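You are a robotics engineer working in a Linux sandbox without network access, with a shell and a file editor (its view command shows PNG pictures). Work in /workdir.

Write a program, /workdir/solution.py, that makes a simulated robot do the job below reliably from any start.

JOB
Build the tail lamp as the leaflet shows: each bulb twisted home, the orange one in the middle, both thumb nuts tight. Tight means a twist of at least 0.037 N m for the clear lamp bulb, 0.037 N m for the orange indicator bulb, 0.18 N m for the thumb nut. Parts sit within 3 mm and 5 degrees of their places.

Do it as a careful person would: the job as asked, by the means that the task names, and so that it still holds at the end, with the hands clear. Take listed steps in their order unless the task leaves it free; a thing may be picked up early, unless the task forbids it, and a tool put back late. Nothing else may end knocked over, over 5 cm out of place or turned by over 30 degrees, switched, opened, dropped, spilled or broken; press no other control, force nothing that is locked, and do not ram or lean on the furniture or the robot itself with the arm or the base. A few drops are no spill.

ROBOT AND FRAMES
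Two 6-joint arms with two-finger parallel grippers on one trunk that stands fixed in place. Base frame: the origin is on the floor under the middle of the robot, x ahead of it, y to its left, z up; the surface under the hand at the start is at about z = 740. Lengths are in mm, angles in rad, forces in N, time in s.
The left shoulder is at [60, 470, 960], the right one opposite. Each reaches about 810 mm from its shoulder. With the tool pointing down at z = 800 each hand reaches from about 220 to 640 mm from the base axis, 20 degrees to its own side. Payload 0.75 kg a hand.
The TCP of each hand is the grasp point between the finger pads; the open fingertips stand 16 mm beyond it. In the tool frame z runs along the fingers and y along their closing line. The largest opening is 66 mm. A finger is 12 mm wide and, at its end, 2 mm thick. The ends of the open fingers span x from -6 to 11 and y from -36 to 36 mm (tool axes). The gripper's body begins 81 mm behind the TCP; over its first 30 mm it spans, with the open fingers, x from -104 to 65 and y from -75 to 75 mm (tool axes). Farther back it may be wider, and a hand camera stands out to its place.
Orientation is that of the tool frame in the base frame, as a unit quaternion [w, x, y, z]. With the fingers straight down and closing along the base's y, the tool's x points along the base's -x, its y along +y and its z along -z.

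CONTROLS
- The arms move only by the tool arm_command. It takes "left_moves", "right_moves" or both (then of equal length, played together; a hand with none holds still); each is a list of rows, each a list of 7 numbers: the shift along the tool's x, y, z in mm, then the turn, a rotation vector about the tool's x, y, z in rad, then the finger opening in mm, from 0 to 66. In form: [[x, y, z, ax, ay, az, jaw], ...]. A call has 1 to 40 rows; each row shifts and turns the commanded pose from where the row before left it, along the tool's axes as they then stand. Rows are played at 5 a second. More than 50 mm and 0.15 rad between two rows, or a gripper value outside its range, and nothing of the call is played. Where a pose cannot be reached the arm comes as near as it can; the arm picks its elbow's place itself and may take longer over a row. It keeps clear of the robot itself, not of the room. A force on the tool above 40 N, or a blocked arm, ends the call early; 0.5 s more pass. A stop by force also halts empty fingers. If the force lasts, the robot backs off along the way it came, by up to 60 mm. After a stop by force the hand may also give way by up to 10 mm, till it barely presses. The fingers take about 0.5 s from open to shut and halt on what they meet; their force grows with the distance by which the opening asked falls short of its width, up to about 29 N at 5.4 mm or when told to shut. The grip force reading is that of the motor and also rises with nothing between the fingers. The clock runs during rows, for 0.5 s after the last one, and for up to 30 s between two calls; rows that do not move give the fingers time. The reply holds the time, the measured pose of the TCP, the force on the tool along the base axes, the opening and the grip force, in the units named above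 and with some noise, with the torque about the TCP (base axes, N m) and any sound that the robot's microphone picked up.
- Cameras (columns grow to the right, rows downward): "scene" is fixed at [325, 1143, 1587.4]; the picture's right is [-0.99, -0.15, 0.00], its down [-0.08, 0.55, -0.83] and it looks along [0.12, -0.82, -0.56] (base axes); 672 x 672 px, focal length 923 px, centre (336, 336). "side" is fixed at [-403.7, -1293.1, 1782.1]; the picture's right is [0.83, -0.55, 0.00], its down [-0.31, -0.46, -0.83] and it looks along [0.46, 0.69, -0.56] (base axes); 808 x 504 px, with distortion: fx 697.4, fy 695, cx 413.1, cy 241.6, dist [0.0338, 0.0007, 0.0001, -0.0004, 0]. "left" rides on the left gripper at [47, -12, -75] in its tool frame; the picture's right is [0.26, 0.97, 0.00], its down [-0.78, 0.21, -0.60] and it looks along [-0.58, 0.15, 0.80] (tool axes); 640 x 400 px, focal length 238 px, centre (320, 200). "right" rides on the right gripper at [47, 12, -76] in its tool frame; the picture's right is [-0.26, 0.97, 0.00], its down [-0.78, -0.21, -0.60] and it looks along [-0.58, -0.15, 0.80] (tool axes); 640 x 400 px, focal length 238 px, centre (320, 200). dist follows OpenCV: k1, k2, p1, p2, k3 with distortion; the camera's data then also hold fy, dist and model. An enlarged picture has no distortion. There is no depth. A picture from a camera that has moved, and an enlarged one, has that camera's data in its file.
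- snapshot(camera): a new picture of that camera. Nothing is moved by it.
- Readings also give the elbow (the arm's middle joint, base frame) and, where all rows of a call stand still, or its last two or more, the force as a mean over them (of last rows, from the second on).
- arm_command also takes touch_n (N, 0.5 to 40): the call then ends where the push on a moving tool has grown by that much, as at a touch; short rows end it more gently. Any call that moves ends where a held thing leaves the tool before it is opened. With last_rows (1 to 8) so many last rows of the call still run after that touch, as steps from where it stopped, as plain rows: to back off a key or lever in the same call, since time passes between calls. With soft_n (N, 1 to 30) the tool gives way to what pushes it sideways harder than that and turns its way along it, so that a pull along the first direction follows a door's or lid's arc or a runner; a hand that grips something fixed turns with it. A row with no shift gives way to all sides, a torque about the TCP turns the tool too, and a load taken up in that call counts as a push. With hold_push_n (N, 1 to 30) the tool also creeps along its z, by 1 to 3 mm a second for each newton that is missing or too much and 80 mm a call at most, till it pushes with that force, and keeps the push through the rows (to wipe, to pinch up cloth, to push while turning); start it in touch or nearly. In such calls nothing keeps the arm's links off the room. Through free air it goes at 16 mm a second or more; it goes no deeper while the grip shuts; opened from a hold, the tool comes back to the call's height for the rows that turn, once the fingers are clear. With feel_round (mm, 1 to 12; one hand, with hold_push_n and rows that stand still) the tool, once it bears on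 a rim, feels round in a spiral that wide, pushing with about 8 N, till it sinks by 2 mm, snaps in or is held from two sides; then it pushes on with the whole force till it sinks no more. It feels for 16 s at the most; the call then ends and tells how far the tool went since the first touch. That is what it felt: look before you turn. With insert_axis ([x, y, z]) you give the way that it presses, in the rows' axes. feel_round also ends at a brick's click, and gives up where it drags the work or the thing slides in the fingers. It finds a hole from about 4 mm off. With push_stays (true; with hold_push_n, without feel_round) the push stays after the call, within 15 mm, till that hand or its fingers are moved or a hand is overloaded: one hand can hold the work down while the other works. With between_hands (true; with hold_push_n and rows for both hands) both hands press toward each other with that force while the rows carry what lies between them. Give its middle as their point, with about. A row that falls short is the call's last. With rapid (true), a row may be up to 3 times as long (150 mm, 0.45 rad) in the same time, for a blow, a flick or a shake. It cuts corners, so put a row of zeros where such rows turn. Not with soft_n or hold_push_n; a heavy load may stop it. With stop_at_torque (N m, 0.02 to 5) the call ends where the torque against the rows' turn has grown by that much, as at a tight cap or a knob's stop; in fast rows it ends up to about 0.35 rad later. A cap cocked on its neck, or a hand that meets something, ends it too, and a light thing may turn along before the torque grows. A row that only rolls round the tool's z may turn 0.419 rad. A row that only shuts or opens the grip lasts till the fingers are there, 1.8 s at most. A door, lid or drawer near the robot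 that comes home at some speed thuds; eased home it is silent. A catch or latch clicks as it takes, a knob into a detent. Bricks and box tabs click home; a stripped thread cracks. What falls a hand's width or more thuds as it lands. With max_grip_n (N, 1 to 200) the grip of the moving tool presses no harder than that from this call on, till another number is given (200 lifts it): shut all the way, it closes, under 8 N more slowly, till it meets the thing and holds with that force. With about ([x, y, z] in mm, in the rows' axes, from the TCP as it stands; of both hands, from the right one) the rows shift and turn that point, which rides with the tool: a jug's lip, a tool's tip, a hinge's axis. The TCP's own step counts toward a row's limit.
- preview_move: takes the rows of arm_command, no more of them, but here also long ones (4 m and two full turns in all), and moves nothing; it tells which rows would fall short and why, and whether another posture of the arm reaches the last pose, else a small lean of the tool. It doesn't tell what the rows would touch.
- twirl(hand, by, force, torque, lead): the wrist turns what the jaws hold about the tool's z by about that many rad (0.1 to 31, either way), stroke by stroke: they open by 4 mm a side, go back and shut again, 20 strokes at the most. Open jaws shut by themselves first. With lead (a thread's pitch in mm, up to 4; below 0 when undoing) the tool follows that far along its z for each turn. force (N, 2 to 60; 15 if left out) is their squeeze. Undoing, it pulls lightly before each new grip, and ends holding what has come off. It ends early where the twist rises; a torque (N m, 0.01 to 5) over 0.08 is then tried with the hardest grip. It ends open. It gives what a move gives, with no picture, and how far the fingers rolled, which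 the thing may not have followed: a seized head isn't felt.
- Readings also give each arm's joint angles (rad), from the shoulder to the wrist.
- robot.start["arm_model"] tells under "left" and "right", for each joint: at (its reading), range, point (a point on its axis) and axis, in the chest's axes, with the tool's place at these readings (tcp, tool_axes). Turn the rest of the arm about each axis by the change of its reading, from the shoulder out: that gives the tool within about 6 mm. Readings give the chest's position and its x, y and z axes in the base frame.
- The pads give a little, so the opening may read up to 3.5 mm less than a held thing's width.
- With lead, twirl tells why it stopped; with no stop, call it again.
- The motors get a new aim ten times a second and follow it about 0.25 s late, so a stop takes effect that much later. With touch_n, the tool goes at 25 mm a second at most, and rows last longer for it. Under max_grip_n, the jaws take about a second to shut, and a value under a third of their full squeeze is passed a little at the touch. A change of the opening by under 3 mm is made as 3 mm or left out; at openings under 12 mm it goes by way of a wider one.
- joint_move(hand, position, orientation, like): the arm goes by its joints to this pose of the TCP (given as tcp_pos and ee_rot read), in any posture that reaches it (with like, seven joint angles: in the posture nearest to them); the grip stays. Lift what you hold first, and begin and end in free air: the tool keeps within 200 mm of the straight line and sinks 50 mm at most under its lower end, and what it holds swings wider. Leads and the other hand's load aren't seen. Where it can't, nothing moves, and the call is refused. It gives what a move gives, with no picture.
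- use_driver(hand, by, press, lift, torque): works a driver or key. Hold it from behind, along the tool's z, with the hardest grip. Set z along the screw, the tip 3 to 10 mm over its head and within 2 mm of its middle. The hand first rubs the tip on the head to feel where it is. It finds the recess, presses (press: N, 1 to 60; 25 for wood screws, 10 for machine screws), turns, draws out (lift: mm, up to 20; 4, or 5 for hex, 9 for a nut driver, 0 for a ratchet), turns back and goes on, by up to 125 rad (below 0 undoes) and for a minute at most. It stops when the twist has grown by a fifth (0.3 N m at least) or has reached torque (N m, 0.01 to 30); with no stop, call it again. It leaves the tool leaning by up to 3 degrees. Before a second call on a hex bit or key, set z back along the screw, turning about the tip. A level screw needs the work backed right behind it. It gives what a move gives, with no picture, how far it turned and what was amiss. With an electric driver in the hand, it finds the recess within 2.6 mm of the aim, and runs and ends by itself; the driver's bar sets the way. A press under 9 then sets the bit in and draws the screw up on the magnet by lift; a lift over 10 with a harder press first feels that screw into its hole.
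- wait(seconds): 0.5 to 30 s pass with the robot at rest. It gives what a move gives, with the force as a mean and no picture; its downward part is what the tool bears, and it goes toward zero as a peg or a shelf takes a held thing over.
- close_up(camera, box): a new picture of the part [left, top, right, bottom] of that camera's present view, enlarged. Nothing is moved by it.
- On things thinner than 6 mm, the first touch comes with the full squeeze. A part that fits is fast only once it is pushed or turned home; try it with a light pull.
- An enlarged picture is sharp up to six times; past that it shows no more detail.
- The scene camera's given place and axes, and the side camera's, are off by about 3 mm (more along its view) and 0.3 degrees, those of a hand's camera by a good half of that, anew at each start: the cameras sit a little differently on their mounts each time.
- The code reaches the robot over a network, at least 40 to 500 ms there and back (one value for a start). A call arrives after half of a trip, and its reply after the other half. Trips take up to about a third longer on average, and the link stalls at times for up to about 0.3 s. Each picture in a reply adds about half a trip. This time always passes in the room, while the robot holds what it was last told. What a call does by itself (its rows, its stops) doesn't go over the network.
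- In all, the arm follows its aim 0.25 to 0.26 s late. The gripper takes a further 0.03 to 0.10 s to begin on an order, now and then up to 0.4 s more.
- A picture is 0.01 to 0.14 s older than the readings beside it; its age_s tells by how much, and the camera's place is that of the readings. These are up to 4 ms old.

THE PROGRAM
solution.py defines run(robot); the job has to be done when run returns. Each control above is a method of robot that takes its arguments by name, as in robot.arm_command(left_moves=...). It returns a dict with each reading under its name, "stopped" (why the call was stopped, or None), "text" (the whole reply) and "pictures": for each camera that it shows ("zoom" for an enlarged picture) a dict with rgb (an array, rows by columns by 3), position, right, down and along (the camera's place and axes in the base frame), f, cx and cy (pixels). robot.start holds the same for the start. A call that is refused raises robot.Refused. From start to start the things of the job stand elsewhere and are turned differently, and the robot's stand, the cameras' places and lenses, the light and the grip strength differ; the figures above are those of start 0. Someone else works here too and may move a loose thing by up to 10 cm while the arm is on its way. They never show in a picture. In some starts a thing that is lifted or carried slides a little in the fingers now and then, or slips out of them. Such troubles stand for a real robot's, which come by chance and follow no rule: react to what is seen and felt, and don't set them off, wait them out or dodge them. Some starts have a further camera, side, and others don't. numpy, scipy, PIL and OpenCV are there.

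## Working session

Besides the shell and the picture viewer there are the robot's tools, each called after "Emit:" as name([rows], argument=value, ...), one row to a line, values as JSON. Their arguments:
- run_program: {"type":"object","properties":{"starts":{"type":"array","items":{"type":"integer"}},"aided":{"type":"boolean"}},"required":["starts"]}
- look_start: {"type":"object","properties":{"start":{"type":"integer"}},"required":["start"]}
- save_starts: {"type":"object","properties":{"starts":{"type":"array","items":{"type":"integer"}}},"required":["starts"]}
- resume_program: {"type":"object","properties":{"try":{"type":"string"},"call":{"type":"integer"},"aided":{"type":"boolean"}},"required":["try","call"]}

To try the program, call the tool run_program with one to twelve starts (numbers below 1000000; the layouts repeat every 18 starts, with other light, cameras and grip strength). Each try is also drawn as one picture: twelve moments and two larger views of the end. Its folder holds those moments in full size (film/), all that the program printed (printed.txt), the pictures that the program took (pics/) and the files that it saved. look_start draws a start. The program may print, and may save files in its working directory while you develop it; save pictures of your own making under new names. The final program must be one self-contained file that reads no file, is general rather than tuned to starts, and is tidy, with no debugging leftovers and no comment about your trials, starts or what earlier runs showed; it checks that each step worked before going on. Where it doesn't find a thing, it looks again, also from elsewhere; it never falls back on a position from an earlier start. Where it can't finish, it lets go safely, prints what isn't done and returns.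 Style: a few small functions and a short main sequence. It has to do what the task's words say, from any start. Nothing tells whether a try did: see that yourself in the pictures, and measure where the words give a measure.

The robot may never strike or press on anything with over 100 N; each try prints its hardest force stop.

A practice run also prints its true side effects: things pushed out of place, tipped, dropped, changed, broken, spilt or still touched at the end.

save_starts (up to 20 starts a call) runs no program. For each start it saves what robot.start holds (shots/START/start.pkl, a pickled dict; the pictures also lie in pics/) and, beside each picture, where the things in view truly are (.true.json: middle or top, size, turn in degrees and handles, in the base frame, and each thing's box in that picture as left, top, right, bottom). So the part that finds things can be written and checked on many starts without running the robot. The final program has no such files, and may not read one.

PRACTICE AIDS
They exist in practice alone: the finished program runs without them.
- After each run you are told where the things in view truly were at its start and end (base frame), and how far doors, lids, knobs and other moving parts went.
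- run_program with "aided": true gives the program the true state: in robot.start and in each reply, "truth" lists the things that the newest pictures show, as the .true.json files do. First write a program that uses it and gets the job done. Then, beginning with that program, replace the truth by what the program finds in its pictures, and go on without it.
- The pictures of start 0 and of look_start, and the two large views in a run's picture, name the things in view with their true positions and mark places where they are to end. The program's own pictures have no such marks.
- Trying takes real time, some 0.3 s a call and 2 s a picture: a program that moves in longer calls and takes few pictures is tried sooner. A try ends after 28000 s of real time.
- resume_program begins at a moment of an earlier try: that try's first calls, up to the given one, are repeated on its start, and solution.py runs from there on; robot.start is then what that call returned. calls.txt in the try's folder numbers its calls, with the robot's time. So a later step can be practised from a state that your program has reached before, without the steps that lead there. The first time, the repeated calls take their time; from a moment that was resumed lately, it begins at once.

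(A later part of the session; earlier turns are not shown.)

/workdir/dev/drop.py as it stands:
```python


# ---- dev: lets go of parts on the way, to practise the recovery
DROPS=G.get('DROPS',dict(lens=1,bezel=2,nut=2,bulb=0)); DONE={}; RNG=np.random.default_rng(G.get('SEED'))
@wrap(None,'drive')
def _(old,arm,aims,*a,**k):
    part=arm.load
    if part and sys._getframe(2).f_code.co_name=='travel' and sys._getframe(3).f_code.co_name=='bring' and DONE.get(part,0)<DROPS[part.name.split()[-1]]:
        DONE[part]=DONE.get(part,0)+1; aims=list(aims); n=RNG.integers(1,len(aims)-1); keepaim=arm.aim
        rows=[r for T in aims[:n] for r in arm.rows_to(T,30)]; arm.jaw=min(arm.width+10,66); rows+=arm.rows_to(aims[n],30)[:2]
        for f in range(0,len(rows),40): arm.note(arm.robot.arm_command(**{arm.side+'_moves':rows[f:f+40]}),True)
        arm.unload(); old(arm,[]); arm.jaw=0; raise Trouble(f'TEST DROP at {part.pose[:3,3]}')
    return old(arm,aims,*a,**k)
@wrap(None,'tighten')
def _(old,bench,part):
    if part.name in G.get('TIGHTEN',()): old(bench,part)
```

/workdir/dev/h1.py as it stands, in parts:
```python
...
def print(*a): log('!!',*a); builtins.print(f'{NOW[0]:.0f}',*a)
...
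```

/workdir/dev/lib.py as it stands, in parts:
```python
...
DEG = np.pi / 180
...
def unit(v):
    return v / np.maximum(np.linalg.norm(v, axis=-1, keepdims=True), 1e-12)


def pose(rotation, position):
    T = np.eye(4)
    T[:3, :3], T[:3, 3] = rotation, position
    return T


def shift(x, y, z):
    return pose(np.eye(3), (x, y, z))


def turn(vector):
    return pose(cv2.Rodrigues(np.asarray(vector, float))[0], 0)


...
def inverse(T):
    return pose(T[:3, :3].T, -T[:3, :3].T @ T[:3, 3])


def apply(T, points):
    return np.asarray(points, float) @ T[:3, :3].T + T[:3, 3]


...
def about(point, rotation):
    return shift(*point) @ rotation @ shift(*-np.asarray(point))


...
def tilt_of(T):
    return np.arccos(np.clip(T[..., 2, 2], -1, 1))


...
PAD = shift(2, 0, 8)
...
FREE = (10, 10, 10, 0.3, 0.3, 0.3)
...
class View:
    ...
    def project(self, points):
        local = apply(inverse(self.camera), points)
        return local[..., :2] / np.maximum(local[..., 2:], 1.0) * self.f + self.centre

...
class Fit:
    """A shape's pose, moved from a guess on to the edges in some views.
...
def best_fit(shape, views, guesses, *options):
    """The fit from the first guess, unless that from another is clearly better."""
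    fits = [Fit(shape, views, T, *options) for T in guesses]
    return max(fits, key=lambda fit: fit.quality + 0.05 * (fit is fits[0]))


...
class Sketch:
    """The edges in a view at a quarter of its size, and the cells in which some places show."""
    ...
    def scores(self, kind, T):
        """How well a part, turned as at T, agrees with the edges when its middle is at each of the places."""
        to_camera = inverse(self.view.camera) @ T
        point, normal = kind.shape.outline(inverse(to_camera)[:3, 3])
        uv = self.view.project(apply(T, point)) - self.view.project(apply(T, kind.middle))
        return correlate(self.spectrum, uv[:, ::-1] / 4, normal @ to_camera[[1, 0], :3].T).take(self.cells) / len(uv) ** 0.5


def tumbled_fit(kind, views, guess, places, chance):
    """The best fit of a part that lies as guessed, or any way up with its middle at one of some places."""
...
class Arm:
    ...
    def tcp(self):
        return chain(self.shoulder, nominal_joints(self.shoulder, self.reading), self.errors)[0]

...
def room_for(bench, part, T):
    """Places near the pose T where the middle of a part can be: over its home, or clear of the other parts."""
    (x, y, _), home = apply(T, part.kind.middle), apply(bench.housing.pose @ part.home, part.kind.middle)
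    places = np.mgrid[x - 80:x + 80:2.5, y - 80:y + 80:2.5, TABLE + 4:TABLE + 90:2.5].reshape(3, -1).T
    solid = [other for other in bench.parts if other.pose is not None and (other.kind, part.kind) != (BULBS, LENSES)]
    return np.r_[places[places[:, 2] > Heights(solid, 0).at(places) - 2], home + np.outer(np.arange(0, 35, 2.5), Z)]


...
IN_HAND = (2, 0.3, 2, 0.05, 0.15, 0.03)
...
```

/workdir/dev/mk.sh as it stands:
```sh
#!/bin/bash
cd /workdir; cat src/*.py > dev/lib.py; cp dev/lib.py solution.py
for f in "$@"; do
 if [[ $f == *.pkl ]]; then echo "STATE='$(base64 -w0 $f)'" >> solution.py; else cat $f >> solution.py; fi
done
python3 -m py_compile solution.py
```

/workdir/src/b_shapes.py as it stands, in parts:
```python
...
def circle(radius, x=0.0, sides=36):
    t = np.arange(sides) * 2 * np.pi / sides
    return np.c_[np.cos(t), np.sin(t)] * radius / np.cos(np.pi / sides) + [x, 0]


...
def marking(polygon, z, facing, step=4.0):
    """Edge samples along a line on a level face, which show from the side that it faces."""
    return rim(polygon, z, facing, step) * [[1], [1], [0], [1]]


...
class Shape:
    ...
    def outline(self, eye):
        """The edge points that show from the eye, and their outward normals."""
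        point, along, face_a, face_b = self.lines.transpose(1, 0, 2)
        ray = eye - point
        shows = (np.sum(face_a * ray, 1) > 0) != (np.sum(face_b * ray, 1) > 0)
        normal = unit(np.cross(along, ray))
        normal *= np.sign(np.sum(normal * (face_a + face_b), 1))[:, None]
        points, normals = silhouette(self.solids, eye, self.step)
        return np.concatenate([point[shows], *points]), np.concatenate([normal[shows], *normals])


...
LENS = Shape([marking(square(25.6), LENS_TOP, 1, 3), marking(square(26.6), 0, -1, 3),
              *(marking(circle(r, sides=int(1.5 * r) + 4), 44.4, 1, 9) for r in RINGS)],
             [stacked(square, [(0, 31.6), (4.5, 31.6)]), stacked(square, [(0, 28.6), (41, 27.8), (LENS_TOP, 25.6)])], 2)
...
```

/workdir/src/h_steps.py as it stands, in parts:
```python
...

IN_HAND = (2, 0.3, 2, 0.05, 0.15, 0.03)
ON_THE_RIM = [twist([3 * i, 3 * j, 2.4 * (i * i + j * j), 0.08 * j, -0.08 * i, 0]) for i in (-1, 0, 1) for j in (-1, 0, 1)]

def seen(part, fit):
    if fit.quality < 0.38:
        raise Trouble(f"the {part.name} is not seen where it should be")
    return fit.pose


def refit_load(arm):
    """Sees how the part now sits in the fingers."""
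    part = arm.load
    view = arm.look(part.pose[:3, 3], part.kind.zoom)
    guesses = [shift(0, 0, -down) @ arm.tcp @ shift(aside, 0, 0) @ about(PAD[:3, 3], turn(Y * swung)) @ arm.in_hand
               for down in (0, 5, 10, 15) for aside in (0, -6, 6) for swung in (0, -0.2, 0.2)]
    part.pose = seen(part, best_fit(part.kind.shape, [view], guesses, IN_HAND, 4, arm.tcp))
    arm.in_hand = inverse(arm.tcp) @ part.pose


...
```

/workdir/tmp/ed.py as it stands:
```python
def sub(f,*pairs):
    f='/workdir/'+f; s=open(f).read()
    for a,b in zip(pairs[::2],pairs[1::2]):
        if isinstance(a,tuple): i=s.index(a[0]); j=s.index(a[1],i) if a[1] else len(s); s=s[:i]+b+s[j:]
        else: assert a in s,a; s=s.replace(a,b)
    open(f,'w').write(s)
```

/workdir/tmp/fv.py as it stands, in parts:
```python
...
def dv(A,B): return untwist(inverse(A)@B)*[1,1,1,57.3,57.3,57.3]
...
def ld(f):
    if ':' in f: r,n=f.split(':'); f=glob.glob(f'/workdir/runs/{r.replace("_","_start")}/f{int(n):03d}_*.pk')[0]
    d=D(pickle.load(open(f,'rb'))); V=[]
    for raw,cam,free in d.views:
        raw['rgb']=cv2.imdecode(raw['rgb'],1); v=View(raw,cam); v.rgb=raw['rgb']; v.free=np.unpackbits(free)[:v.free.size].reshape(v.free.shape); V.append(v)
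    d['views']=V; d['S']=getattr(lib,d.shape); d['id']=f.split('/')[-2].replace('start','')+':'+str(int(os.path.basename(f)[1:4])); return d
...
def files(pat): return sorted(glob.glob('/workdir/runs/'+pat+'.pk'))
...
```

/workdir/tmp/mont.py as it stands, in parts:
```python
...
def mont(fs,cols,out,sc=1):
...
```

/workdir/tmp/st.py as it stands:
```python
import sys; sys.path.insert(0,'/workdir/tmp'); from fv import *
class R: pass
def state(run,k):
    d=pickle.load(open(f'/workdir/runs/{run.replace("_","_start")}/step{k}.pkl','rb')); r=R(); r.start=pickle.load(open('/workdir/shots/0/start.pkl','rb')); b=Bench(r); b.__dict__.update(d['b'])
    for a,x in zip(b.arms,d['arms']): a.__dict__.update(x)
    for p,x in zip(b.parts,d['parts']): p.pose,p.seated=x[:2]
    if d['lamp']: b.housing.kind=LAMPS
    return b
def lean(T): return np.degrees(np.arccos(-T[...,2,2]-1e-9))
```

```bash
cd /workdir/tmp && ../dev/mk.sh && cat > q11.py <<'E'
from fv import *
import time
for f in files('045*/f*refit_load*'):
    d=ld(f); tcp=d.opts[0][2]; g=d.guess; t=time.time()
    gs=[shift(0,0,-dn)@tcp@shift(a,0,0)@about(PAD[:3,3],turn(Y*s))@inverse(tcp)@g for dn in(0,5,10,15) for a in (0,-6,6) for s in (0,-.2,.2)]
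    f1=best_fit(d.S,d.views,gs,IN_HAND,4,tcp); f2=best_fit(d.S,d.views,gs,(4,1,4,.15,.15,.1),6,tcp)
    f3=Fit(d.S,d.views,f2.pose,IN_HAND,2,tcp)
    def rel(T): return dv(tcp,T@inverse(g)@tcp)
    print(d.id,d.shape,'%.2f %.2f %.2f %.2f'%(d.q,f1.quality,f2.quality,f3.quality),'n %.0f %.0f'%(f1.support,f2.support),rel(f1.pose),rel(f2.pose),'%.1fs'%(time.time()-t),flush=True)
E
python3 q11.py > q11.txt; wc -l q11.txt; awk '{ if ($5>$4+0.04 || $4>$3+0.04 || $4<0.55) print }' q11.txt
```

```text
151 q11.txt
045_301508:14 BULB 0.62 0.62 0.76 0.73 n 55 69 [-0.1 -0.3 -0.1  0.4 -1.1 -0.2] [ 0.2 -1.4 -0.9 -1.6 -1.6  0.7] 0.7s
045_301508:29 BULB 0.69 0.76 0.77 0.81 n 73 74 [-3.2 -0.6 -0.4 -0.3  0.3  0.2] [-3.2 -1.1 -0.4 -1.1  0.4  0.9] 0.6s
045_301508:111 NUT 0.76 0.81 0.90 0.90 n 47 52 [-5.5 -1.9  0.9 -4.4 10.6 -0.4] [-4.9 -1.6 -0.3 -1.7 10.9 -0. ] 0.7s
045_301508:112 NUT 0.79 0.79 0.87 0.89 n 46 50 [-0.  -0.1  0.1  0.1 -0.2  0. ] [-0.2  0.   0.4  2.8  0.1 -0.2] 0.5s
045_301508:117 NUT 0.79 0.86 0.90 0.92 n 50 54 [-4.2 -1.7  1.  -4.2 10.9 -0.4] [-4.4 -1.6  1.4 -1.1 11.  -0.6] 0.5s
045_423118:16 BULB 0.61 0.61 0.74 0.75 n 40 50 [-0.5  0.  -0.2  0.6 -1.2  0.2] [-2.  -1.5  1.9 -2.8 -0.5 -1. ] 0.8s
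045_423118:17 BULB 0.63 0.69 0.67 0.71 n 45 44 [-3.7  0.1  0.3  1.2  7.2  0.5] [-1.2 -1.8  0.7 -3.1  1.3 -0.6] 0.6s
045_423118:65 BULB 0.85 0.85 0.90 0.92 n 75 78 [-0.5 -0.2  0.7  2.8 -2.2 -0.9] [-0.9 -0.6  1.2  1.5 -1.4 -1.8] 1.0s
045_423118:115 NUT 0.75 0.88 0.88 0.88 n 49 51 [ 1.9 -0.6  0.3 -1.3  0.5  0.4] [ 2.  -0.6  0.  -0.3  0.7  0.4] 0.6s
045_423118:116 NUT 0.79 0.89 0.90 0.90 n 50 52 [ 0.5 -0.2 -0.9 -0.3  0.3  0.1] [ 0.6 -0.2 -1.2  0.4  0.6  0.1] 0.6s
045_423118:137 NUT 0.79 0.79 0.90 0.90 n 45 52 [-0.3 -1.5  0.3 -3.7 -0.1  0. ] [-0.5 -1.5  0.7 -1.7 -0.4  0.2] 0.7s
045_423118:138 NUT 0.76 0.76 0.90 0.91 n 44 52 [-0.2 -0.1  0.3  0.1 -0.2  0. ] [-0.2  0.1  0.5  2.  -0.2 -0.2] 0.6s
045_625445:15 BULB 0.59 0.59 0.81 0.80 n 57 77 [ 0.6  0.1  1.4  1.8  1.9 -1.6] [ 1.4 -0.9 -1.3  4.6  5.   3.1] 0.8s
045_625445:18 BULB 0.84 0.84 0.89 0.87 n 75 81 [-0.  -0.3  0.8 -1.8 -0.6  0.6] [-1.1 -0.6  2.1 -2.4  1.1  1.2] 0.8s
045_625445:19 BULB 0.76 0.81 0.78 0.80 n 74 69 [-0.4  0.1  0.5 -0.1  0.8  0. ] [ 0.3 -0.1 -0.3 -0.2 -0.8  0.4] 0.8s
045_625445:33 BULB 0.57 0.63 0.70 0.70 n 42 46 [-1.6  0.   0.8  0.7  8.7  0.2] [-0.8 -1.3  0.1 -5.2  2.4 -2.5] 0.8s
045_625445:34 BULB 0.64 0.64 0.72 0.75 n 42 49 [ 1.1  0.  -1.4  1.1 -2.4  0.3] [ 0.9 -1.3 -1.3 -1.7 -2.  -0.7] 1.1s
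045_769338:15 BULB 0.74 0.74 0.80 0.80 n 64 70 [  1.6  -0.2   0.3  -0.2 -11.2   0.1] [  1.   -0.9   1.1  -1.1 -10.3   0.5] 0.8s
045_769338:31 BULB 0.43 0.43 0.87 0.86 n 39 76 [ 0.8  0.1 -0.3  1.8  0.3 -0.7] [ 0.8  0.4 -0.1  7.5 -1.1 -1.8] 0.8s
045_769338:47 BULB 0.70 0.70 0.77 0.75 n 47 54 [ 3.3 -0.3 -1.6 -0.3 -0.3 -0.1] [ 3.3 -1.  -1.1 -0.7 -0.7 -1.3] 0.9s
045_769338:76 LENS 0.58 0.58 0.64 0.66 n 189 211 [ 0.2 -0.9  0.1 -0.9 -0.2  0.1] [-0.1 -1.   0.6  0.6  0.3  0.2] 1.7s
045_769338:89 NUT 0.85 0.85 0.92 0.92 n 50 54 [-1.  -1.4 -0.2 -3.3 -0.1 -0.1] [-1.3 -1.3  0.3 -1.  -0.4 -0.6] 0.6s
045_814676:18 BULB 0.66 0.66 0.71 0.66 n 42 45 [0.3 0.  1.  0.5 0.  0.2] [ 0.3 -0.   1.2  0.3 -0.1  0.6] 0.7s
045_814676:19 BULB 0.70 0.70 0.79 0.79 n 44 50 [0.2 0.1 0.4 0.4 2.  0.2] [0.1 0.4 0.9 1.2 1.8 0.2] 0.7s
045_814676:31 BULB 0.51 0.51 0.66 0.62 n 34 43 [ 1.3  0.3  0.6  3.4 -3.3  1.2] [-1.1 -1.9 -0.6 -4.5 13.5 -1.7] 0.7s
045_814676:32 BULB 0.61 0.61 0.66 0.65 n 40 43 [-0.2 -0.1 -0.8  0.2  1.   0.1] [-0.3 -0.8 -1.2 -1.7  2.  -0.6] 0.8s
045_872997:27 BULB 0.65 0.65 0.74 0.69 n 44 49 [-2.8  0.2  1.7  1.  10.4 -0.8] [-0.3  1.1  2.7  6.2 -7.1 -5.7] 1.1s
045_872997:31 BULB 0.76 0.76 0.83 0.85 n 68 74 [ 0.2  0.3 -0.5  0.4  0.2 -0.1] [ 0.6  1.2 -1.   1.6 -0.5 -0.8] 0.9s
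045_872997:62 LENS 0.34 0.54 0.66 0.66 n 184 228 [-14.2  -0.8  14.6  -0.9   9.1  -0.6] [-16.6  -0.5  16.4  -0.6  12.5  -0.7] 1.4s
045_872997:98 LENS 0.31 0.86 0.86 0.85 n 294 293 [ 5.2 -0.4 15.6 -0.4  6.6 -0.5] [ 5.2 -0.5 15.6  0.1  6.6 -0.3] 1.7s
045_872997:136 NUT 0.60 0.76 0.91 0.91 n 42 48 [-0.1  1.1 -0.1  2.4  0.3 -0.8] [ 0.3  1.5 -0.9  0.4  0.3 -0.2] 0.7s
045_872997:137 NUT 0.84 0.84 0.89 0.89 n 47 49 [ 2.8  0.9  0.4  1.9 -3.6 -0.7] [ 3.3  1.1 -0.4 -0.1 -3.8  0.1] 0.8s
045_875223:15 BULB 0.68 0.68 0.74 0.72 n 46 51 [-0.6 -0.1  1.2 -1.3  1.1 -0.6] [-0.1  0.3  1.  -0.8  0.6 -0.2] 0.6s
```

```bash
cd /workdir/tmp && python3 - <<'E'
from ed import sub
sub('src/h_steps.py','IN_HAND = (2, 0.3, 2, 0.05, 0.15, 0.03)\n','HELD, SLID = (2, 0.3, 2, 0.05, 0.15, 0.03), (4, 1, 4, 0.15, 0.15, 0.1)\n',
'''    part.pose = seen(part, best_fit(part.kind.shape, [view], guesses, IN_HAND, 4, arm.tcp))
''','''    held, slid = (best_fit(part.kind.shape, [view], guesses, *search, arm.tcp) for search in ((HELD, 4), (SLID, 6)))
    part.pose = seen(part, slid if slid.quality > held.quality + 0.1 else held)
''','"""Sees how the part now sits in the fingers."""','"""Sees how the part now sits in the fingers, where it may have swung or slid."""')
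E
cd ..; grep -n "==" runs/045_start875223/log.txt; for r in 423118 872997 769338 625445 734978 301508 875223 814676; do echo $r $((r%18)); done
```

```text
1:     0 == 0 survey housing (call 0) 92MB
16:   385 == 1 mount clear bulb (call 133) 223MB
34:   450 == 2 tighten clear bulb (call 168) 223MB
69:   602 == 3 mount orange bulb (call 261) 223MB
88:   691 == 4 tighten orange bulb (call 310) 223MB
116:   809 == 5 mount clear bulb (call 379) 223MB
134:   883 == 6 tighten clear bulb (call 415) 223MB
175:  1067 == 7 mount red lens (call 530) 223MB
194:  1129 == 8 mount orange lens (call 567) 223MB
213:  1192 == 9 mount clear lens (call 606) 223MB
231:  1260 == 10 mount bezel (call 646) 223MB
279:  2379 == 15 leave housing (call 1195) 223MB
423118 10
872997 15
769338 0
625445 17
734978 2
301508 8
875223 9
814676 14
```

```bash
cd /workdir && grep -n "HELD, SLID" src/h_steps.py && echo "SEED=1" > tmp/cfg.py && dev/mk.sh runs/045_start875223/step7.pkl tmp/cfg.py dev/h1.py dev/drop.py && echo ok
```

```text
3:HELD, SLID = (2, 0.3, 2, 0.05, 0.15, 0.03), (4, 1, 4, 0.15, 0.15, 0.1)
ok
```

Emit:
resume_program(try="045_start875223", call=530, aided=true)

```text
start 875223: the program ran to its end; ended at 2120 s after 463 calls; force stops 0; side effects: none; picture: runs/048_start875223/film.png
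truly, at the start (base frame, mm): lamp housing middle [407.0, 106.0, 763.0], turned -95.0 degrees; red lens middle [573.0, 291.0, 762.0], turned -19.0 degrees; orange lens middle [270.0, 300.0, 762.0], turned 0.0 degrees; clear lens middle [521.0, 428.0, 762.0], turned 133.0 degrees; lamp bezel middle [563.0, 7.0, 744.0], turned -99.0 degrees; clear lamp bulb middle [288.0, 103.0, 751.0], turned 87.0 degrees; orange indicator bulb middle [445.0, -284.0, 751.0], turned 40.0 degrees; clear lamp bulb middle [274.0, -92.0, 751.0], turned -171.0 degrees; thumb nut middle [390.0, -422.0, 748.0], turned -142.0 degrees; thumb nut middle [524.0, -208.0, 748.0], turned 148.0 degrees; bulb block middle [384.0, -211.0, 748.0], turned -68.0 degrees
truly, at the end (base frame, mm): lamp housing middle [408.0, 109.0, 763.0], turned -97.0 degrees; red lens middle [415.0, 168.0, 778.0], turned 173.0 degrees; orange lens middle [408.0, 101.0, 778.0], turned -97.0 degrees; clear lens middle [400.0, 34.0, 778.0], turned -97.0 degrees; lamp bezel middle [563.0, 7.0, 744.0], turned -99.0 degrees; clear lamp bulb middle [415.0, 168.0, 770.0], turned 79.0 degrees; orange indicator bulb middle [407.0, 101.0, 770.0], turned -172.0 degrees; clear lamp bulb middle [399.0, 33.0, 770.0], turned 41.0 degrees; thumb nut middle [390.0, -422.0, 748.0], turned -142.0 degrees; thumb nut middle [524.0, -208.0, 748.0], turned 148.0 degrees
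1102 mount, red lens: TEST DROP at [492.  235.6 796.1]
1242 mount, orange lens: TEST DROP at [350.  194.4 824.3]
1377 mount, orange lens: the orange lens cannot be put in place as it is held
1508 mount, orange lens: the orange lens slipped out of the fingers
1643 mount, clear lens: TEST DROP at [422.1 114.8 819.8]
1745 mount, clear lens: the clear lens does not sit in its place
1781 mount, clear lens: the clear lens is not seen where it should be
1813 mount, clear lens: no hand can get at the clear lens
1886 mount, clear lens: no hand can get at the clear lens
1941 mount, clear lens: no hand can get at the clear lens
1986 mount, clear lens: no hand can get at the clear lens
2023 mount, clear lens: no hand can get at the clear lens
2063 mount, clear lens: no hand can get at the clear lens
2097 mount, clear lens: no hand can get at the clear lens
2120 Not done: mount the clear lens
2120 Not done: mount the bezel
2120 Not done: mount the nut
2120 Not done: tighten the nut
2120 Not done: mount the nut
2120 Not done: tighten the nut
```

```bash
cd /workdir && cut -c1-220 runs/048_start875223/log.txt
```

```text
  1068 == 7 mount red lens (call 1) 83MB
  1079   cand LENSES [575.3 293.7] 0.45/0.82 0.03/0.22 0.00/0.01 #1
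  1083   plan left q [-0.3  0.9  1.3 -0.1  0.7  0. ] lean 18.0 None
  1088   pick red lens q0.92 n369 at [575.2 293.7 739.1] d [-0.1  0.  -0.1 -0.   0.1 -0. ] true [573. 291. 762.] y-19 t0 #2
  1093     settle left 1x [ 0.7 -0.3  1.  -0.2 -0.   0.2] Fz 2.6
  1095   grip left 55.7 18.6
  1097   refit_load red lens q0.87 n292 at [573.7 295.6 766.3] d [ 0.1  0.3  0.3  0.  -0.1 -0. ] true [571. 293. 790.] y-19 t0 #3
  1102 !! mount, red lens: TEST DROP at [492.  235.6 796.1]
  1120   track q0.95 n547 d [ 0.1  0.1 -0.3  0.1  0.1 -0. ] true [408. 108. 763.] y-97 t0 #4
  1137   fallen red lens True q0.71 n786 at [468.9 264.6 766.3] t20 true [469. 263. 775.] y-87 t20 #5
  1137   plan left q [-0.3  1.   1.1 -0.3  1.3 -0.3] lean 20.0 None
  1151   pick red lens q0.84 n333 at [464.8 262.3 753.2] d [ 0.1 -0.4 -0.1 -0.1  0.   0.1] true [469. 263. 775.] y-87 t20 #6
  1162     settle left 6x [-0.7  0.3 -0.4  0.2  0.2  0.2] Fz -3.3
  1164   grip left 55.4 18.6
  1166   refit_load red lens q0.81 n264 at [462.9 262.8 780.7] d [-0.  -0.1 -0.4 -0.5  0.3 -0.5] true [467. 263. 803.] y-87 t20 #7
  1174   refit_load red lens q0.72 n234 at [417.7 171.8 809.3] d [-0.7  0.5  0.3  0.  -0.4  0. ] true [415. 168. 832.] y173 t1 #8
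  1174   bring housing q0.92 n106 at [409.4 102.4 739.9] d [ 0.2 -0.   0.1  0.  -0.  -0. ] true [408. 108. 763.] y-97 t0 #9
  1185     settle left 3x [-0.5  0.4 -0.5 -0.  -0.2  0. ] Fz -1.8
  1191     settle left 5x [-0.4 -0.8  0.4 -0.1 -0.  -0.1] Fz -1.6
  1196   shove 4x [ 0.3 -0.7] [ 0.7 -1.1 -1.1  0.1] Fz -3.1
  1209   track q0.96 n308 d [-1.9 -1.2 -0.   0.  -0.1  0.3] true [407. 109. 763.] y-97 t0 #10
  1209   sits red lens q0.78 n602 at [416.7 171.4 755.4] d [-1.6 -1.3 -0.4 -0.2 -0.  -0.1] true [414. 168. 778.] y173 t0 #11
  1209   home True [ 0.2 -0.4 -0.3] t0
  1212 == 8 mount orange lens (call 73) 131MB
  1216   cand LENSES [272.1 304. ] 0.47/0.89 0.04/0.20 0.02/0.18 #12
  1220   plan left q [-0.6  0.5  2.1 -0.2  0.7 -0.4] lean 9.0 None
  1227   pick orange lens q0.73 n289 at [272.3 303.9 739.3] d [ 0.2 -0.2 -0.2 -0.   0.   0. ] true [270. 300. 762.] y0 t0 #13
  1232     settle left 1x [ 0.9 -0.2  0.4 -0.3 -0.1 -0.2] Fz 3.3
  1234   grip left 55.7 19.1
  1236   refit_load orange lens q0.78 n248 at [271.6 304.9 770.4] d [-0.   0.1  0.2  0.4 -0.2 -0.1] true [269. 302. 793.] y0 t0 #14
  1242 !! mount, orange lens: TEST DROP at [350.  194.4 824.3]
  1256   track q0.94 n389 d [ 0.3 -0.   0.2 -0.   0.1 -0. ] true [407. 109. 763.] y-97 t0 #15
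  1270   fallen orange lens False q0.46 n496 at [390.1 177.5 804.8] t32 true [288. 218. 769.] y105 t96 #16
  1300   fallen orange lens False q0.50 n473 at [418.4 159.  800.3] t76 true [288. 218. 769.] y105 t96 #17
  1324   fallen orange lens False q0.32 n308 at [424.5 240.8 785.6] t74 true [288. 218. 769.] y105 t96 #18
  1352   fallen orange lens True q0.68 n403 at [298.9 223.7 769.8] t96 true [288. 218. 769.] y105 t96 #19
  1352   plan left q [-1.   0.5  2.   0.5  0.6 -1.7] lean 91.0 [304.9 245.   30. ]
  1366   pick orange lens q0.65 n251 at [311.4 226.9 771.4] d [ 0.2  0.   0.8 -0.2  0.1  0.1] true [288. 218. 769.] y105 t96 #20
  1374     settle left 3x [-0.7 -0.3  0.  -0.  -0.1 -0.3] Fz 0.5
  1376   grip left 55.4 18.9
  1377   refit_load orange lens q0.74 n248 at [308.4 226.8 792.2] d [ -9.3   0.2   3.6  -0.4 -21.    3.7] true [288. 219. 799.] y104 t96 #21
  1377 !! mount, orange lens: the orange lens cannot be put in place as it is held
  1394   lower 9x [-0.2 -0.3 -0.5  0.   0.2  0.1] Fz 0.5 q [-0.9  0.5  2.   0.1  0.7 -0.4]
  1408   track q0.94 n394 d [-0.  -0.1  0.1 -0.  -0.  -0. ] true [407. 109. 763.] y-97 t0 #22
  1423   fallen orange lens True q0.68 n523 at [293.5 212.5 769.5] t97 true [285. 214. 769.] y49 t96 #23
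  1423   plan left q [-0.8  0.5  2.2  0.1  0.3 -0.2] lean 178.0 [304.9 175.   30. ]
  1439   pick orange lens q0.65 n254 at [303.8 203.6 771.6] d [ 0.4 -0.  -0.   0.1  0.1 -0.1] true [285. 214. 769.] y49 t96 #24
  1446     settle left 2x [ 0.4  1.  -0.2  0.4 -0.1  0.1] Fz -0.5
  1447   grip left 55.4 18.1
  1449   refit_load orange lens q0.71 n224 at [302.6 203.8 801.4] d [-0.7  0.1  0.1 -0.3  0.3 -0.1] true [284. 214. 800.] y49 t96 #25
  1462   lower 4x [ 0.1 -1.  -0.1 -0.2 -0.4 -0. ] Fz 3.9 q [-1.2  1.   1.4  0.6  1.5  0.6]
  1480   fallen orange lens True q0.73 n840 at [311.3 182.8 753.7] t0 true [309. 179. 762.] y-29 t0 #26
  1480   plan left q [-0.8  0.7  1.8 -0.1  0.8 -0.3] lean 0.0 None
  1494   pick orange lens q0.70 n279 at [311.4 182.6 739.2] d [ 0.3 -0.1 -0.6 -0.1 -0.2  0.2] true [309. 179. 762.] y-29 t0 #27
  1499     settle left 1x [-0.2  0.1 -0.6 -0.1  0.5 -0.2] Fz 3.9
  1500   grip left 55.7 18.4
  1502   refit_load orange lens q0.77 n253 at [311.5 182.8 768.2] d [ 0.7  0.4  0.3  0.2 -0.7  0.6] true [309. 179. 792.] y-29 t0 #28
  1508   ~~ stopped in row 16 (left hand): the held thing left the tool; the commanded pose is now the measured one 
  1508 !! mount, orange lens: the orange lens slipped out of the fingers
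  1523   track q0.78 n319 d [-0.2  0.   0.2 -0.  -0.   0. ] true [407. 109. 763.] y-97 t0 #29
  1541   fallen orange lens True q0.58 n667 at [405.7 103.8 772.6] t5 true [405. 101. 781.] y-96 t6 #30
  1541   home False [-4.  -0.5  2.6] t5
  1541   plan left q [-0.6  0.9  1.4 -0.7  0.9 -1.7] lean 32.0 None
  1558   pick orange lens q0.76 n300 at [405.4 103.8 758.7] d [ 0.  -1.  -0.1 -0.  -0.  -0.1] true [405. 101. 781.] y-96 t6 #31
  1564     settle left 2x [ 1.  -0.6 -0.3  0.  -0.   0.3] Fz 0.8
  1566   grip left 55.4 18.0
  1568   refit_load orange lens q0.95 n302 at [403.8 104.9 787.4] d [ 0.  -0.2 -0.9  0.2 -0.3  0.1] true [404. 101. 811.] y-96 t6 #32
  1572   refit_load orange lens q0.96 n311 at [407.8 107.  809.4] d [-0.3 -0.7 -3.9 -0.  -0.2 -0.3] true [406. 104. 833.] y-97 t1 #33
  1572   bring housing q0.91 n82 at [408.7 104.2 740.1] d [ 0.2  0.2 -0.2  0.  -0.   0.1] true [407. 109. 763.] y-97 t0 #34
  1584     settle left 4x [ 0.4 -0.6  1.3 -0.3  0.   0.1] Fz -2.5
  1586     settle left 2x [-0.  -0.  -0.6 -0.1 -0.1 -0.1] Fz 2.1
  1599   shove 10x [2.7 1.4] [ 7.9 -3.7  3.6  0.2] Fz 0.2
  1608   track q0.93 n156 d [ 0.3  0.4 -0.   0.1 -0.  -0.2] true [408. 109. 763.] y-97 t0 #35
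  1608   sits orange lens q0.80 n622 at [410.  104.3 755.2] d [-0.2  1.3 -0.9  0.2 -0.1 -0.2] true [408. 101. 778.] y-97 t0 #36
  1608   home True [ 0.9  0.4 -0.9] t0
  1610 == 9 mount clear lens (call 259) 138MB
  1617   cand LENSES [524.4 430.3] 0.45/0.82 0.03/0.19 0.02/0.21 #37
  1621   plan left q [-0.1  0.8  1.5  0.1  0.8 -1. ] lean 9.0 None
  1624   pick clear lens q0.85 n341 at [524.5 431.  739. ] d [ 0.5  0.5 -0.6 -0.  -0.1 -0.2] true [521. 428. 762.] y133 t0 #38
  1630     settle left 2x [ 0.1 -0.   0.4  0.1 -0.2 -0.1] Fz 0.6
  1632   grip left 55.7 18.7
  1633   refit_load clear lens q0.60 n202 at [525.5 431.8 764.4] d [ 1.9 -0.8 -2.3  0.2 -0.5  0.1] true [521. 428. 790.] y133 t0 #39
  1643 !! mount, clear lens: TEST DROP at [422.1 114.8 819.8]
  1657   track q0.89 n254 d [-0.4  0.1  0.1 -0.   0.  -0. ] true [408. 109. 763.] y-97 t0 #40
  1674   fallen clear lens True q0.71 n810 at [423.3 133.3 814.4] t0 true [421. 130. 823.] y13 t0 #41
  1674   plan left q [-0.8  0.7  1.4  0.3  0.9  1.9] lean 18.0 None
  1691   pick clear lens q0.82 n324 at [423.2 133.1 800.1] d [ 0.2  0.2 -0.5 -0.  -0.2 -0.2] true [421. 130. 823.] y13 t0 #42
  1696     settle left 1x [ 0.3  0.9 -0.8 -0.   0.2 -0. ] Fz 3.1
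  1698   grip left 55.4 18.5
  1700   refit_load clear lens q0.80 n252 at [422.4 134.  826.4] d [ 0.4  0.2 -0.1  0.1 -0.7  0.2] true [421. 131. 850.] y14 t1 #43
  1710   refit_load clear lens q0.76 n240 at [398.5  35.2 815.7] d [-0.4 -0.7  0.4 -0.1  0.9 -0.2] true [396.  32. 839.] y-98 t1 #44
  1719     settle left 2x [0.  0.3 1.2 0.1 0.1 0.1] Fz 0.3
  1721     settle left 2x [ 0.5 -0.8  0.9 -0.1  0.1  0.2] Fz 2.9
  1734   shove 10x [1.6 1.8] [ 6.6 -3.1  3.6  0.1] Fz 0.7
  1745   track q0.93 n125 d [ 0.5 -0.2 -0.2  0.1  0.1  0.1] true [408. 109. 763.] y-97 t0 #45
  1745   sits clear lens q0.55 n429 at [403.7  37.6 755.1] d [-0.9  2.6 -1.1  3.   1.3  0.1] true [400.  34. 778.] y-97 t0 #46
  1745   home False [ 2.9  1.1 -0.8] t3
  1745 !! mount, clear lens: the clear lens does not sit in its place
  1754   track q0.82 n228 d [-0.2  0.2  0.3 -0.   0.   0. ] true [408. 109. 763.] y-97 t0 #47
  1767   fallen clear lens True q0.60 n489 at [476.5  54.7 802. ] t21 true [400.  34. 778.] y-97 t0 #48
  1767   plan left q [-0.7  1.1  0.8 -0.3  1.1  0.1] lean 17.0 None
  1781   pick clear lens q0.12 n49 at [470.3  55.4 789.1] d [-1.4 -0.1 -0.4 -0.1 -0.1  0.4] true [400.  34. 778.] y-97 t0 #49
  1781 !! mount, clear lens: the clear lens is not seen where it should be
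  1797   track q0.88 n224 d [-0.3 -0.2 -0.2  0.  -0.1 -0.1] true [408. 109. 763.] y-97 t0 #50
  1813   fallen clear lens True q0.54 n364 at [557.2  -2.2 758.9] t138 true [400.  34. 778.] y-97 t0 #51
  1813 !! mount, clear lens: no hand can get at the clear lens
  1838   track q0.91 n217 d [ 0.4  0.4 -0.1 -0.   0.   0.1] true [408. 109. 763.] y-97 t0 #52
  1862   fallen clear lens False q0.44 n357 at [566.5  63.  772.2] t114 true [400.  34. 778.] y-97 t0 #53
  1886   fallen clear lens True q0.59 n579 at [716.9  30.  782.9] t127 true [400.  34. 778.] y-97 t0 #54
  1886 !! mount, clear lens: no hand can get at the clear lens
  1919   track q0.91 n252 d [-0.2 -0.6 -0.5  0.   0.   0. ] true [408. 109. 763.] y-97 t0 #55
  1941   fallen clear lens True q0.51 n494 at [721.7  85.5 778. ] t19 true [400.  34. 778.] y-97 t0 #56
  1941 !! mount, clear lens: no hand can get at the clear lens
  1965   track q0.91 n232 d [-0.3  0.2  0.4 -0.1 -0.  -0.1] true [408. 109. 763.] y-97 t0 #57
  1986   fallen clear lens True q0.72 n435 at [794.6  85.6 831.4] t1 true [400.  34. 778.] y-97 t0 #58
  1986 !! mount, clear lens: no hand can get at the clear lens
  2008   track q0.88 n230 d [ 0.2  0.   0.3  0.  -0.1 -0. ] true [408. 109. 763.] y-97 t0 #59
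  2023   fallen clear lens True q0.63 n686 at [715.3  85.6 791.6] t52 true [400.  34. 778.] y-97 t0 #60
  2023 !! mount, clear lens: no hand can get at the clear lens
  2043   track q0.83 n238 d [ 0.   0.2 -0.2 -0.   0.1  0. ] true [408. 109. 763.] y-97 t0 #61
  2063   fallen clear lens True q0.68 n347 at [791.2  66.1 830.7] t5 true [400.  34. 778.] y-97 t0 #62
  2063 !! mount, clear lens: no hand can get at the clear lens
  2085   track q0.93 n301 d [-0.4 -0.1  0.1 -0.  -0.1 -0. ] true [408. 109. 763.] y-97 t0 #63
  2097   fallen clear lens True q0.68 n730 at [719.6  87.8 788.3] t49 true [400.  34. 778.] y-97 t0 #64
  2097 !! mount, clear lens: no hand can get at the clear lens
  2109 == 15 leave housing (call 461) 145MB
  2120 !! Not done: mount the clear lens
  2120 !! Not done: mount the bezel
  2120 !! Not done: mount the nut
  2120 !! Not done: tighten the nut
  2120 !! Not done: mount the nut
  2120 !! Not done: tighten the nut
```

```bash
cd /workdir/tmp; python3 fv.py 5 330 048_875223:46 048_875223:48 048_875223:51 048_875223:54 048_875223:58
```

```text
(no output)
```

View /workdir/tmp/a.png

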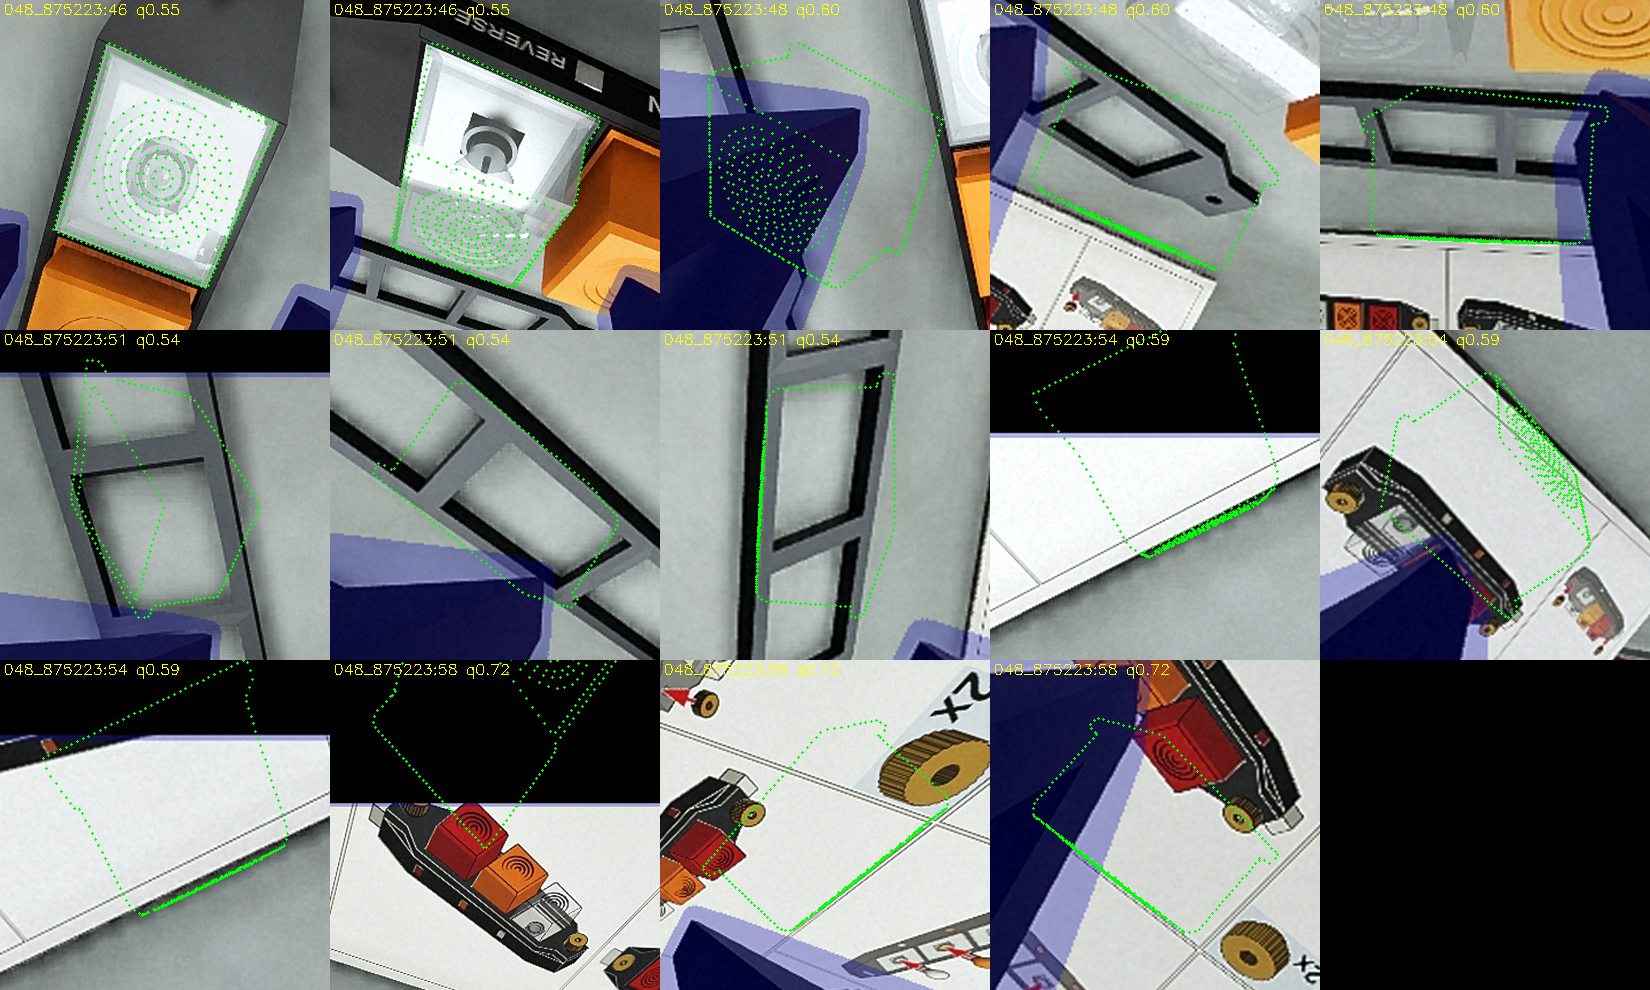

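```bash
cd /workdir/tmp && python3 - <<'E'
from ed import sub
sub('src/b_shapes.py','''        ray = eye - point
        shows = (np.sum(face_a * ray, 1) > 0) != (np.sum(face_b * ray, 1) > 0)
''','''        ray, grazing = unit(eye - point), np.where(face_a.any(1), 0, 0.35)
        shows = (np.sum(face_a * ray, 1) > 0) != (np.sum(face_b * ray, 1) > grazing)
''','which show from the side that it faces.','which show from the side that it faces, but not edge on.')
E
../dev/mk.sh; cat > q12.py <<'E'
from st import *
import time
def redo(f,seed=0):
    d=ld(f); b=state('045_875223',7)
    for p,T in zip(b.parts,d.parts): p.pose=T
    part=b.parts[d.k]; t=time.time(); places=room_for(b,part,d.T)
    fit=tumbled_fit(part.kind,d.views,d.T,places,np.random.default_rng(seed))
    print(d.id,part.name,'old q%.2f'%d.q,apply(d.pose,part.kind.middle),'new q%.2f n%.0f'%(fit.quality,fit.support),apply(fit.pose,part.kind.middle),'t%.0f'%(tilt_of(fit.pose)/DEG),'%.1fs'%(time.time()-t),flush=True)
    return d,fit
if __name__=='__main__':
    for f in files(sys.argv[1]): redo(f)
E
python3 q12.py '048*/f*fallen*'; python3 - <<'E'
from fv import *
T=ld('048_875223:19').pose; ims=[]
for n in (16,17,18,19):
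    d=ld(f'048_875223:{n}')
    for v in d.views:
        im=v.rgb[:,:,::-1].copy(); P,_=LENS.outline(apply(inverse(T),v.camera[:3,3]))
        for u in v.project(apply(T,P)): cv2.circle(im,tuple(int(x) for x in np.clip(u,-999,999)),1,(0,255,0),-1)
        ims.append(im)
mont(ims,3,'a.png',.6)
E
```

```text
048_875223:5 red lens old q0.71 [468.9 264.6 766.3] new q0.71 n780 [469.  264.6 766.3] t20 10.4s
048_875223:16 orange lens old q0.46 [390.1 177.5 804.8] new q0.33 n381 [412.3 142.1 767.6] t50 9.8s
048_875223:17 orange lens old q0.50 [418.4 159.  800.3] new q0.38 n327 [414.1 156.8 800.1] t54 10.0s
048_875223:18 orange lens old q0.32 [424.5 240.8 785.6] new q0.27 n130 [419.8 221.  762.5] t151 8.6s
048_875223:19 orange lens old q0.68 [298.9 223.7 769.8] new q0.69 n369 [298.7 223.7 769.8] t96 10.5s
048_875223:23 orange lens old q0.68 [293.5 212.5 769.5] new q0.89 n348 [293.7 212.7 770. ] t97 8.6s
048_875223:26 orange lens old q0.73 [311.3 182.8 753.7] new q0.73 n842 [311.2 182.8 753.7] t0 10.3s
048_875223:30 orange lens old q0.58 [405.7 103.8 772.6] new q0.57 n661 [405.7 103.8 772.6] t5 9.8s
048_875223:41 clear lens old q0.71 [423.3 133.3 814.4] new q0.70 n808 [423.3 133.3 814.3] t0 9.2s
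048_875223:48 clear lens old q0.60 [476.5  54.7 802. ] new q0.46 n533 [401.8  36.9 769.4] t1 9.6s
048_875223:51 clear lens old q0.54 [557.2  -2.2 758.9] new q0.72 n727 [401.2  37.1 768.7] t1 9.9s
048_875223:53 clear lens old q0.44 [566.5  63.  772.2] new q0.24 n279 [566.1   2.8 749.6] t5 9.7s
048_875223:54 clear lens old q0.59 [716.9  30.  782.9] new q0.53 n189 [571.3  -2.4 748.2] t56 9.5s
048_875223:56 clear lens old q0.51 [721.7  85.5 778. ] new q0.42 n273 [747.2   3.5 745.1] t21 9.6s
048_875223:58 clear lens old q0.72 [794.6  85.6 831.4] new q0.36 n415 [744.2  12.5 768.8] t20 9.4s
048_875223:60 clear lens old q0.63 [715.3  85.6 791.6] new q0.40 n444 [730.5  14.  779.9] t27 10.7s
048_875223:62 clear lens old q0.68 [791.2  66.1 830.7] new q0.31 n183 [739.4  94.6 762.2] t135 9.4s
048_875223:64 clear lens old q0.68 [719.6  87.8 788.3] new q0.39 n447 [735.2  17.1 769.8] t14 10.1s
```

View /workdir/tmp/a.png

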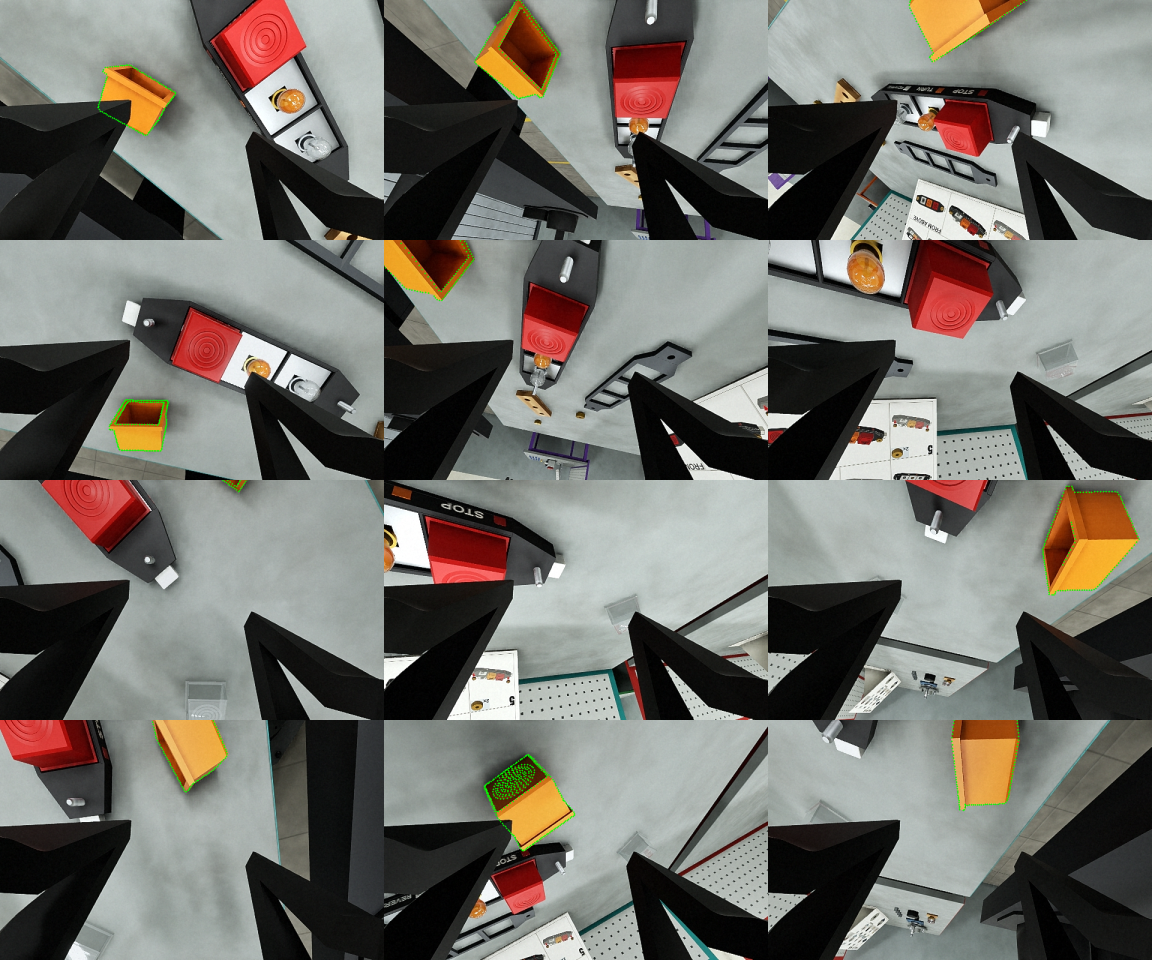

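```bash
cd /workdir/tmp && cat > q13.py <<'E'
from st import *
Tt=ld('048_875223:19').pose; d=ld('048_875223:16'); b=state('045_875223',7)
for p,T in zip(b.parts,d.parts): p.pose=T
part=b.parts[d.k]; kind=part.kind; places=room_for(b,part,d.T)
sk=[Sketch(v,places) for v in d.views]
def placed(T):
    ss=[s.scores(kind,T) for s in sk]; score=sum(ss); k=score.argmax()
    return score.max(),[round(float(s[k]),1) for s in ss],places[k]
print(placed(Tt),apply(Tt,kind.middle)); f=Fit(LENS,d.views,Tt,FREE); print(f.quality,f.support)
print(placed(d.pose))
rng=np.random.default_rng(0)
for i in range(8): print('rand place',placed(shift(*rng.choice(places))@pose(Tt[:3,:3],0)))
for i in range(8): print('nudged',placed(Tt@about(kind.middle,turn(rng.normal(0,.1,3)))))
S=[placed(shift(*rng.choice(places)) @ turn(Z * rng.uniform(0, 2 * np.pi))@ turn(kind.tumble * rng.uniform(-X, 1) * rng.random()))[0] for _ in range(300)]
print(np.percentile(S,[10,50,90,97,100]))
E
python3 q13.py
```

```text
(np.float32(19.16919), [5.9, 9.0, 4.3], array([299.3, 224. , 769. ])) [298.9 223.7 769.8]
0.8107680681382103 282.1472877120972
(np.float32(9.41436), [6.0, 0.5, 2.9], array([391.8, 179. , 806.5]))
rand place (np.float32(6.233118), [1.9, 1.1, 3.3], array([336.8, 231.5, 789. ]))
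rand place (np.float32(8.903307), [1.9, 3.1, 3.9], array([304.3, 211.5, 779. ]))
rand place (np.float32(8.461067), [2.6, 4.8, 1.1], array([299.3, 231.5, 774. ]))
rand place (np.float32(13.991003), [2.9, 7.8, 3.3], array([296.8, 221.5, 766.5]))
rand place (np.float32(9.777217), [3.4, 3.7, 2.7], array([294.3, 231.5, 769. ]))
rand place (np.float32(8.900818), [2.6, 3.3, 3.1], array([291.8, 219. , 761.5]))
rand place (np.float32(11.372349), [3.6, 4.2, 3.5], array([296.8, 216.5, 764. ]))
rand place (np.float32(7.6008477), [3.7, 4.0, -0.0], array([291.8, 229. , 764. ]))
nudged (np.float32(13.801754), [4.5, 5.5, 3.8], array([299.3, 224. , 771.5]))
nudged (np.float32(10.468437), [3.5, 5.1, 1.8], array([301.8, 226.5, 774. ]))
nudged (np.float32(11.767633), [3.7, 4.6, 3.5], array([299.3, 226.5, 776.5]))
nudged (np.float32(12.639948), [3.0, 6.4, 3.3], array([296.8, 224. , 769. ]))
nudged (np.float32(17.318203), [5.4, 8.1, 3.8], array([299.3, 224. , 769. ]))
nudged (np.float32(12.776787), [3.1, 6.6, 3.1], array([296.8, 221.5, 766.5]))
nudged (np.float32(15.198829), [5.1, 6.4, 3.6], array([299.3, 224. , 771.5]))
nudged (np.float32(13.463303), [3.6, 6.6, 3.2], array([299.3, 224. , 769. ]))
[ 4.9  7.  10.2 12.3 16.9]
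```

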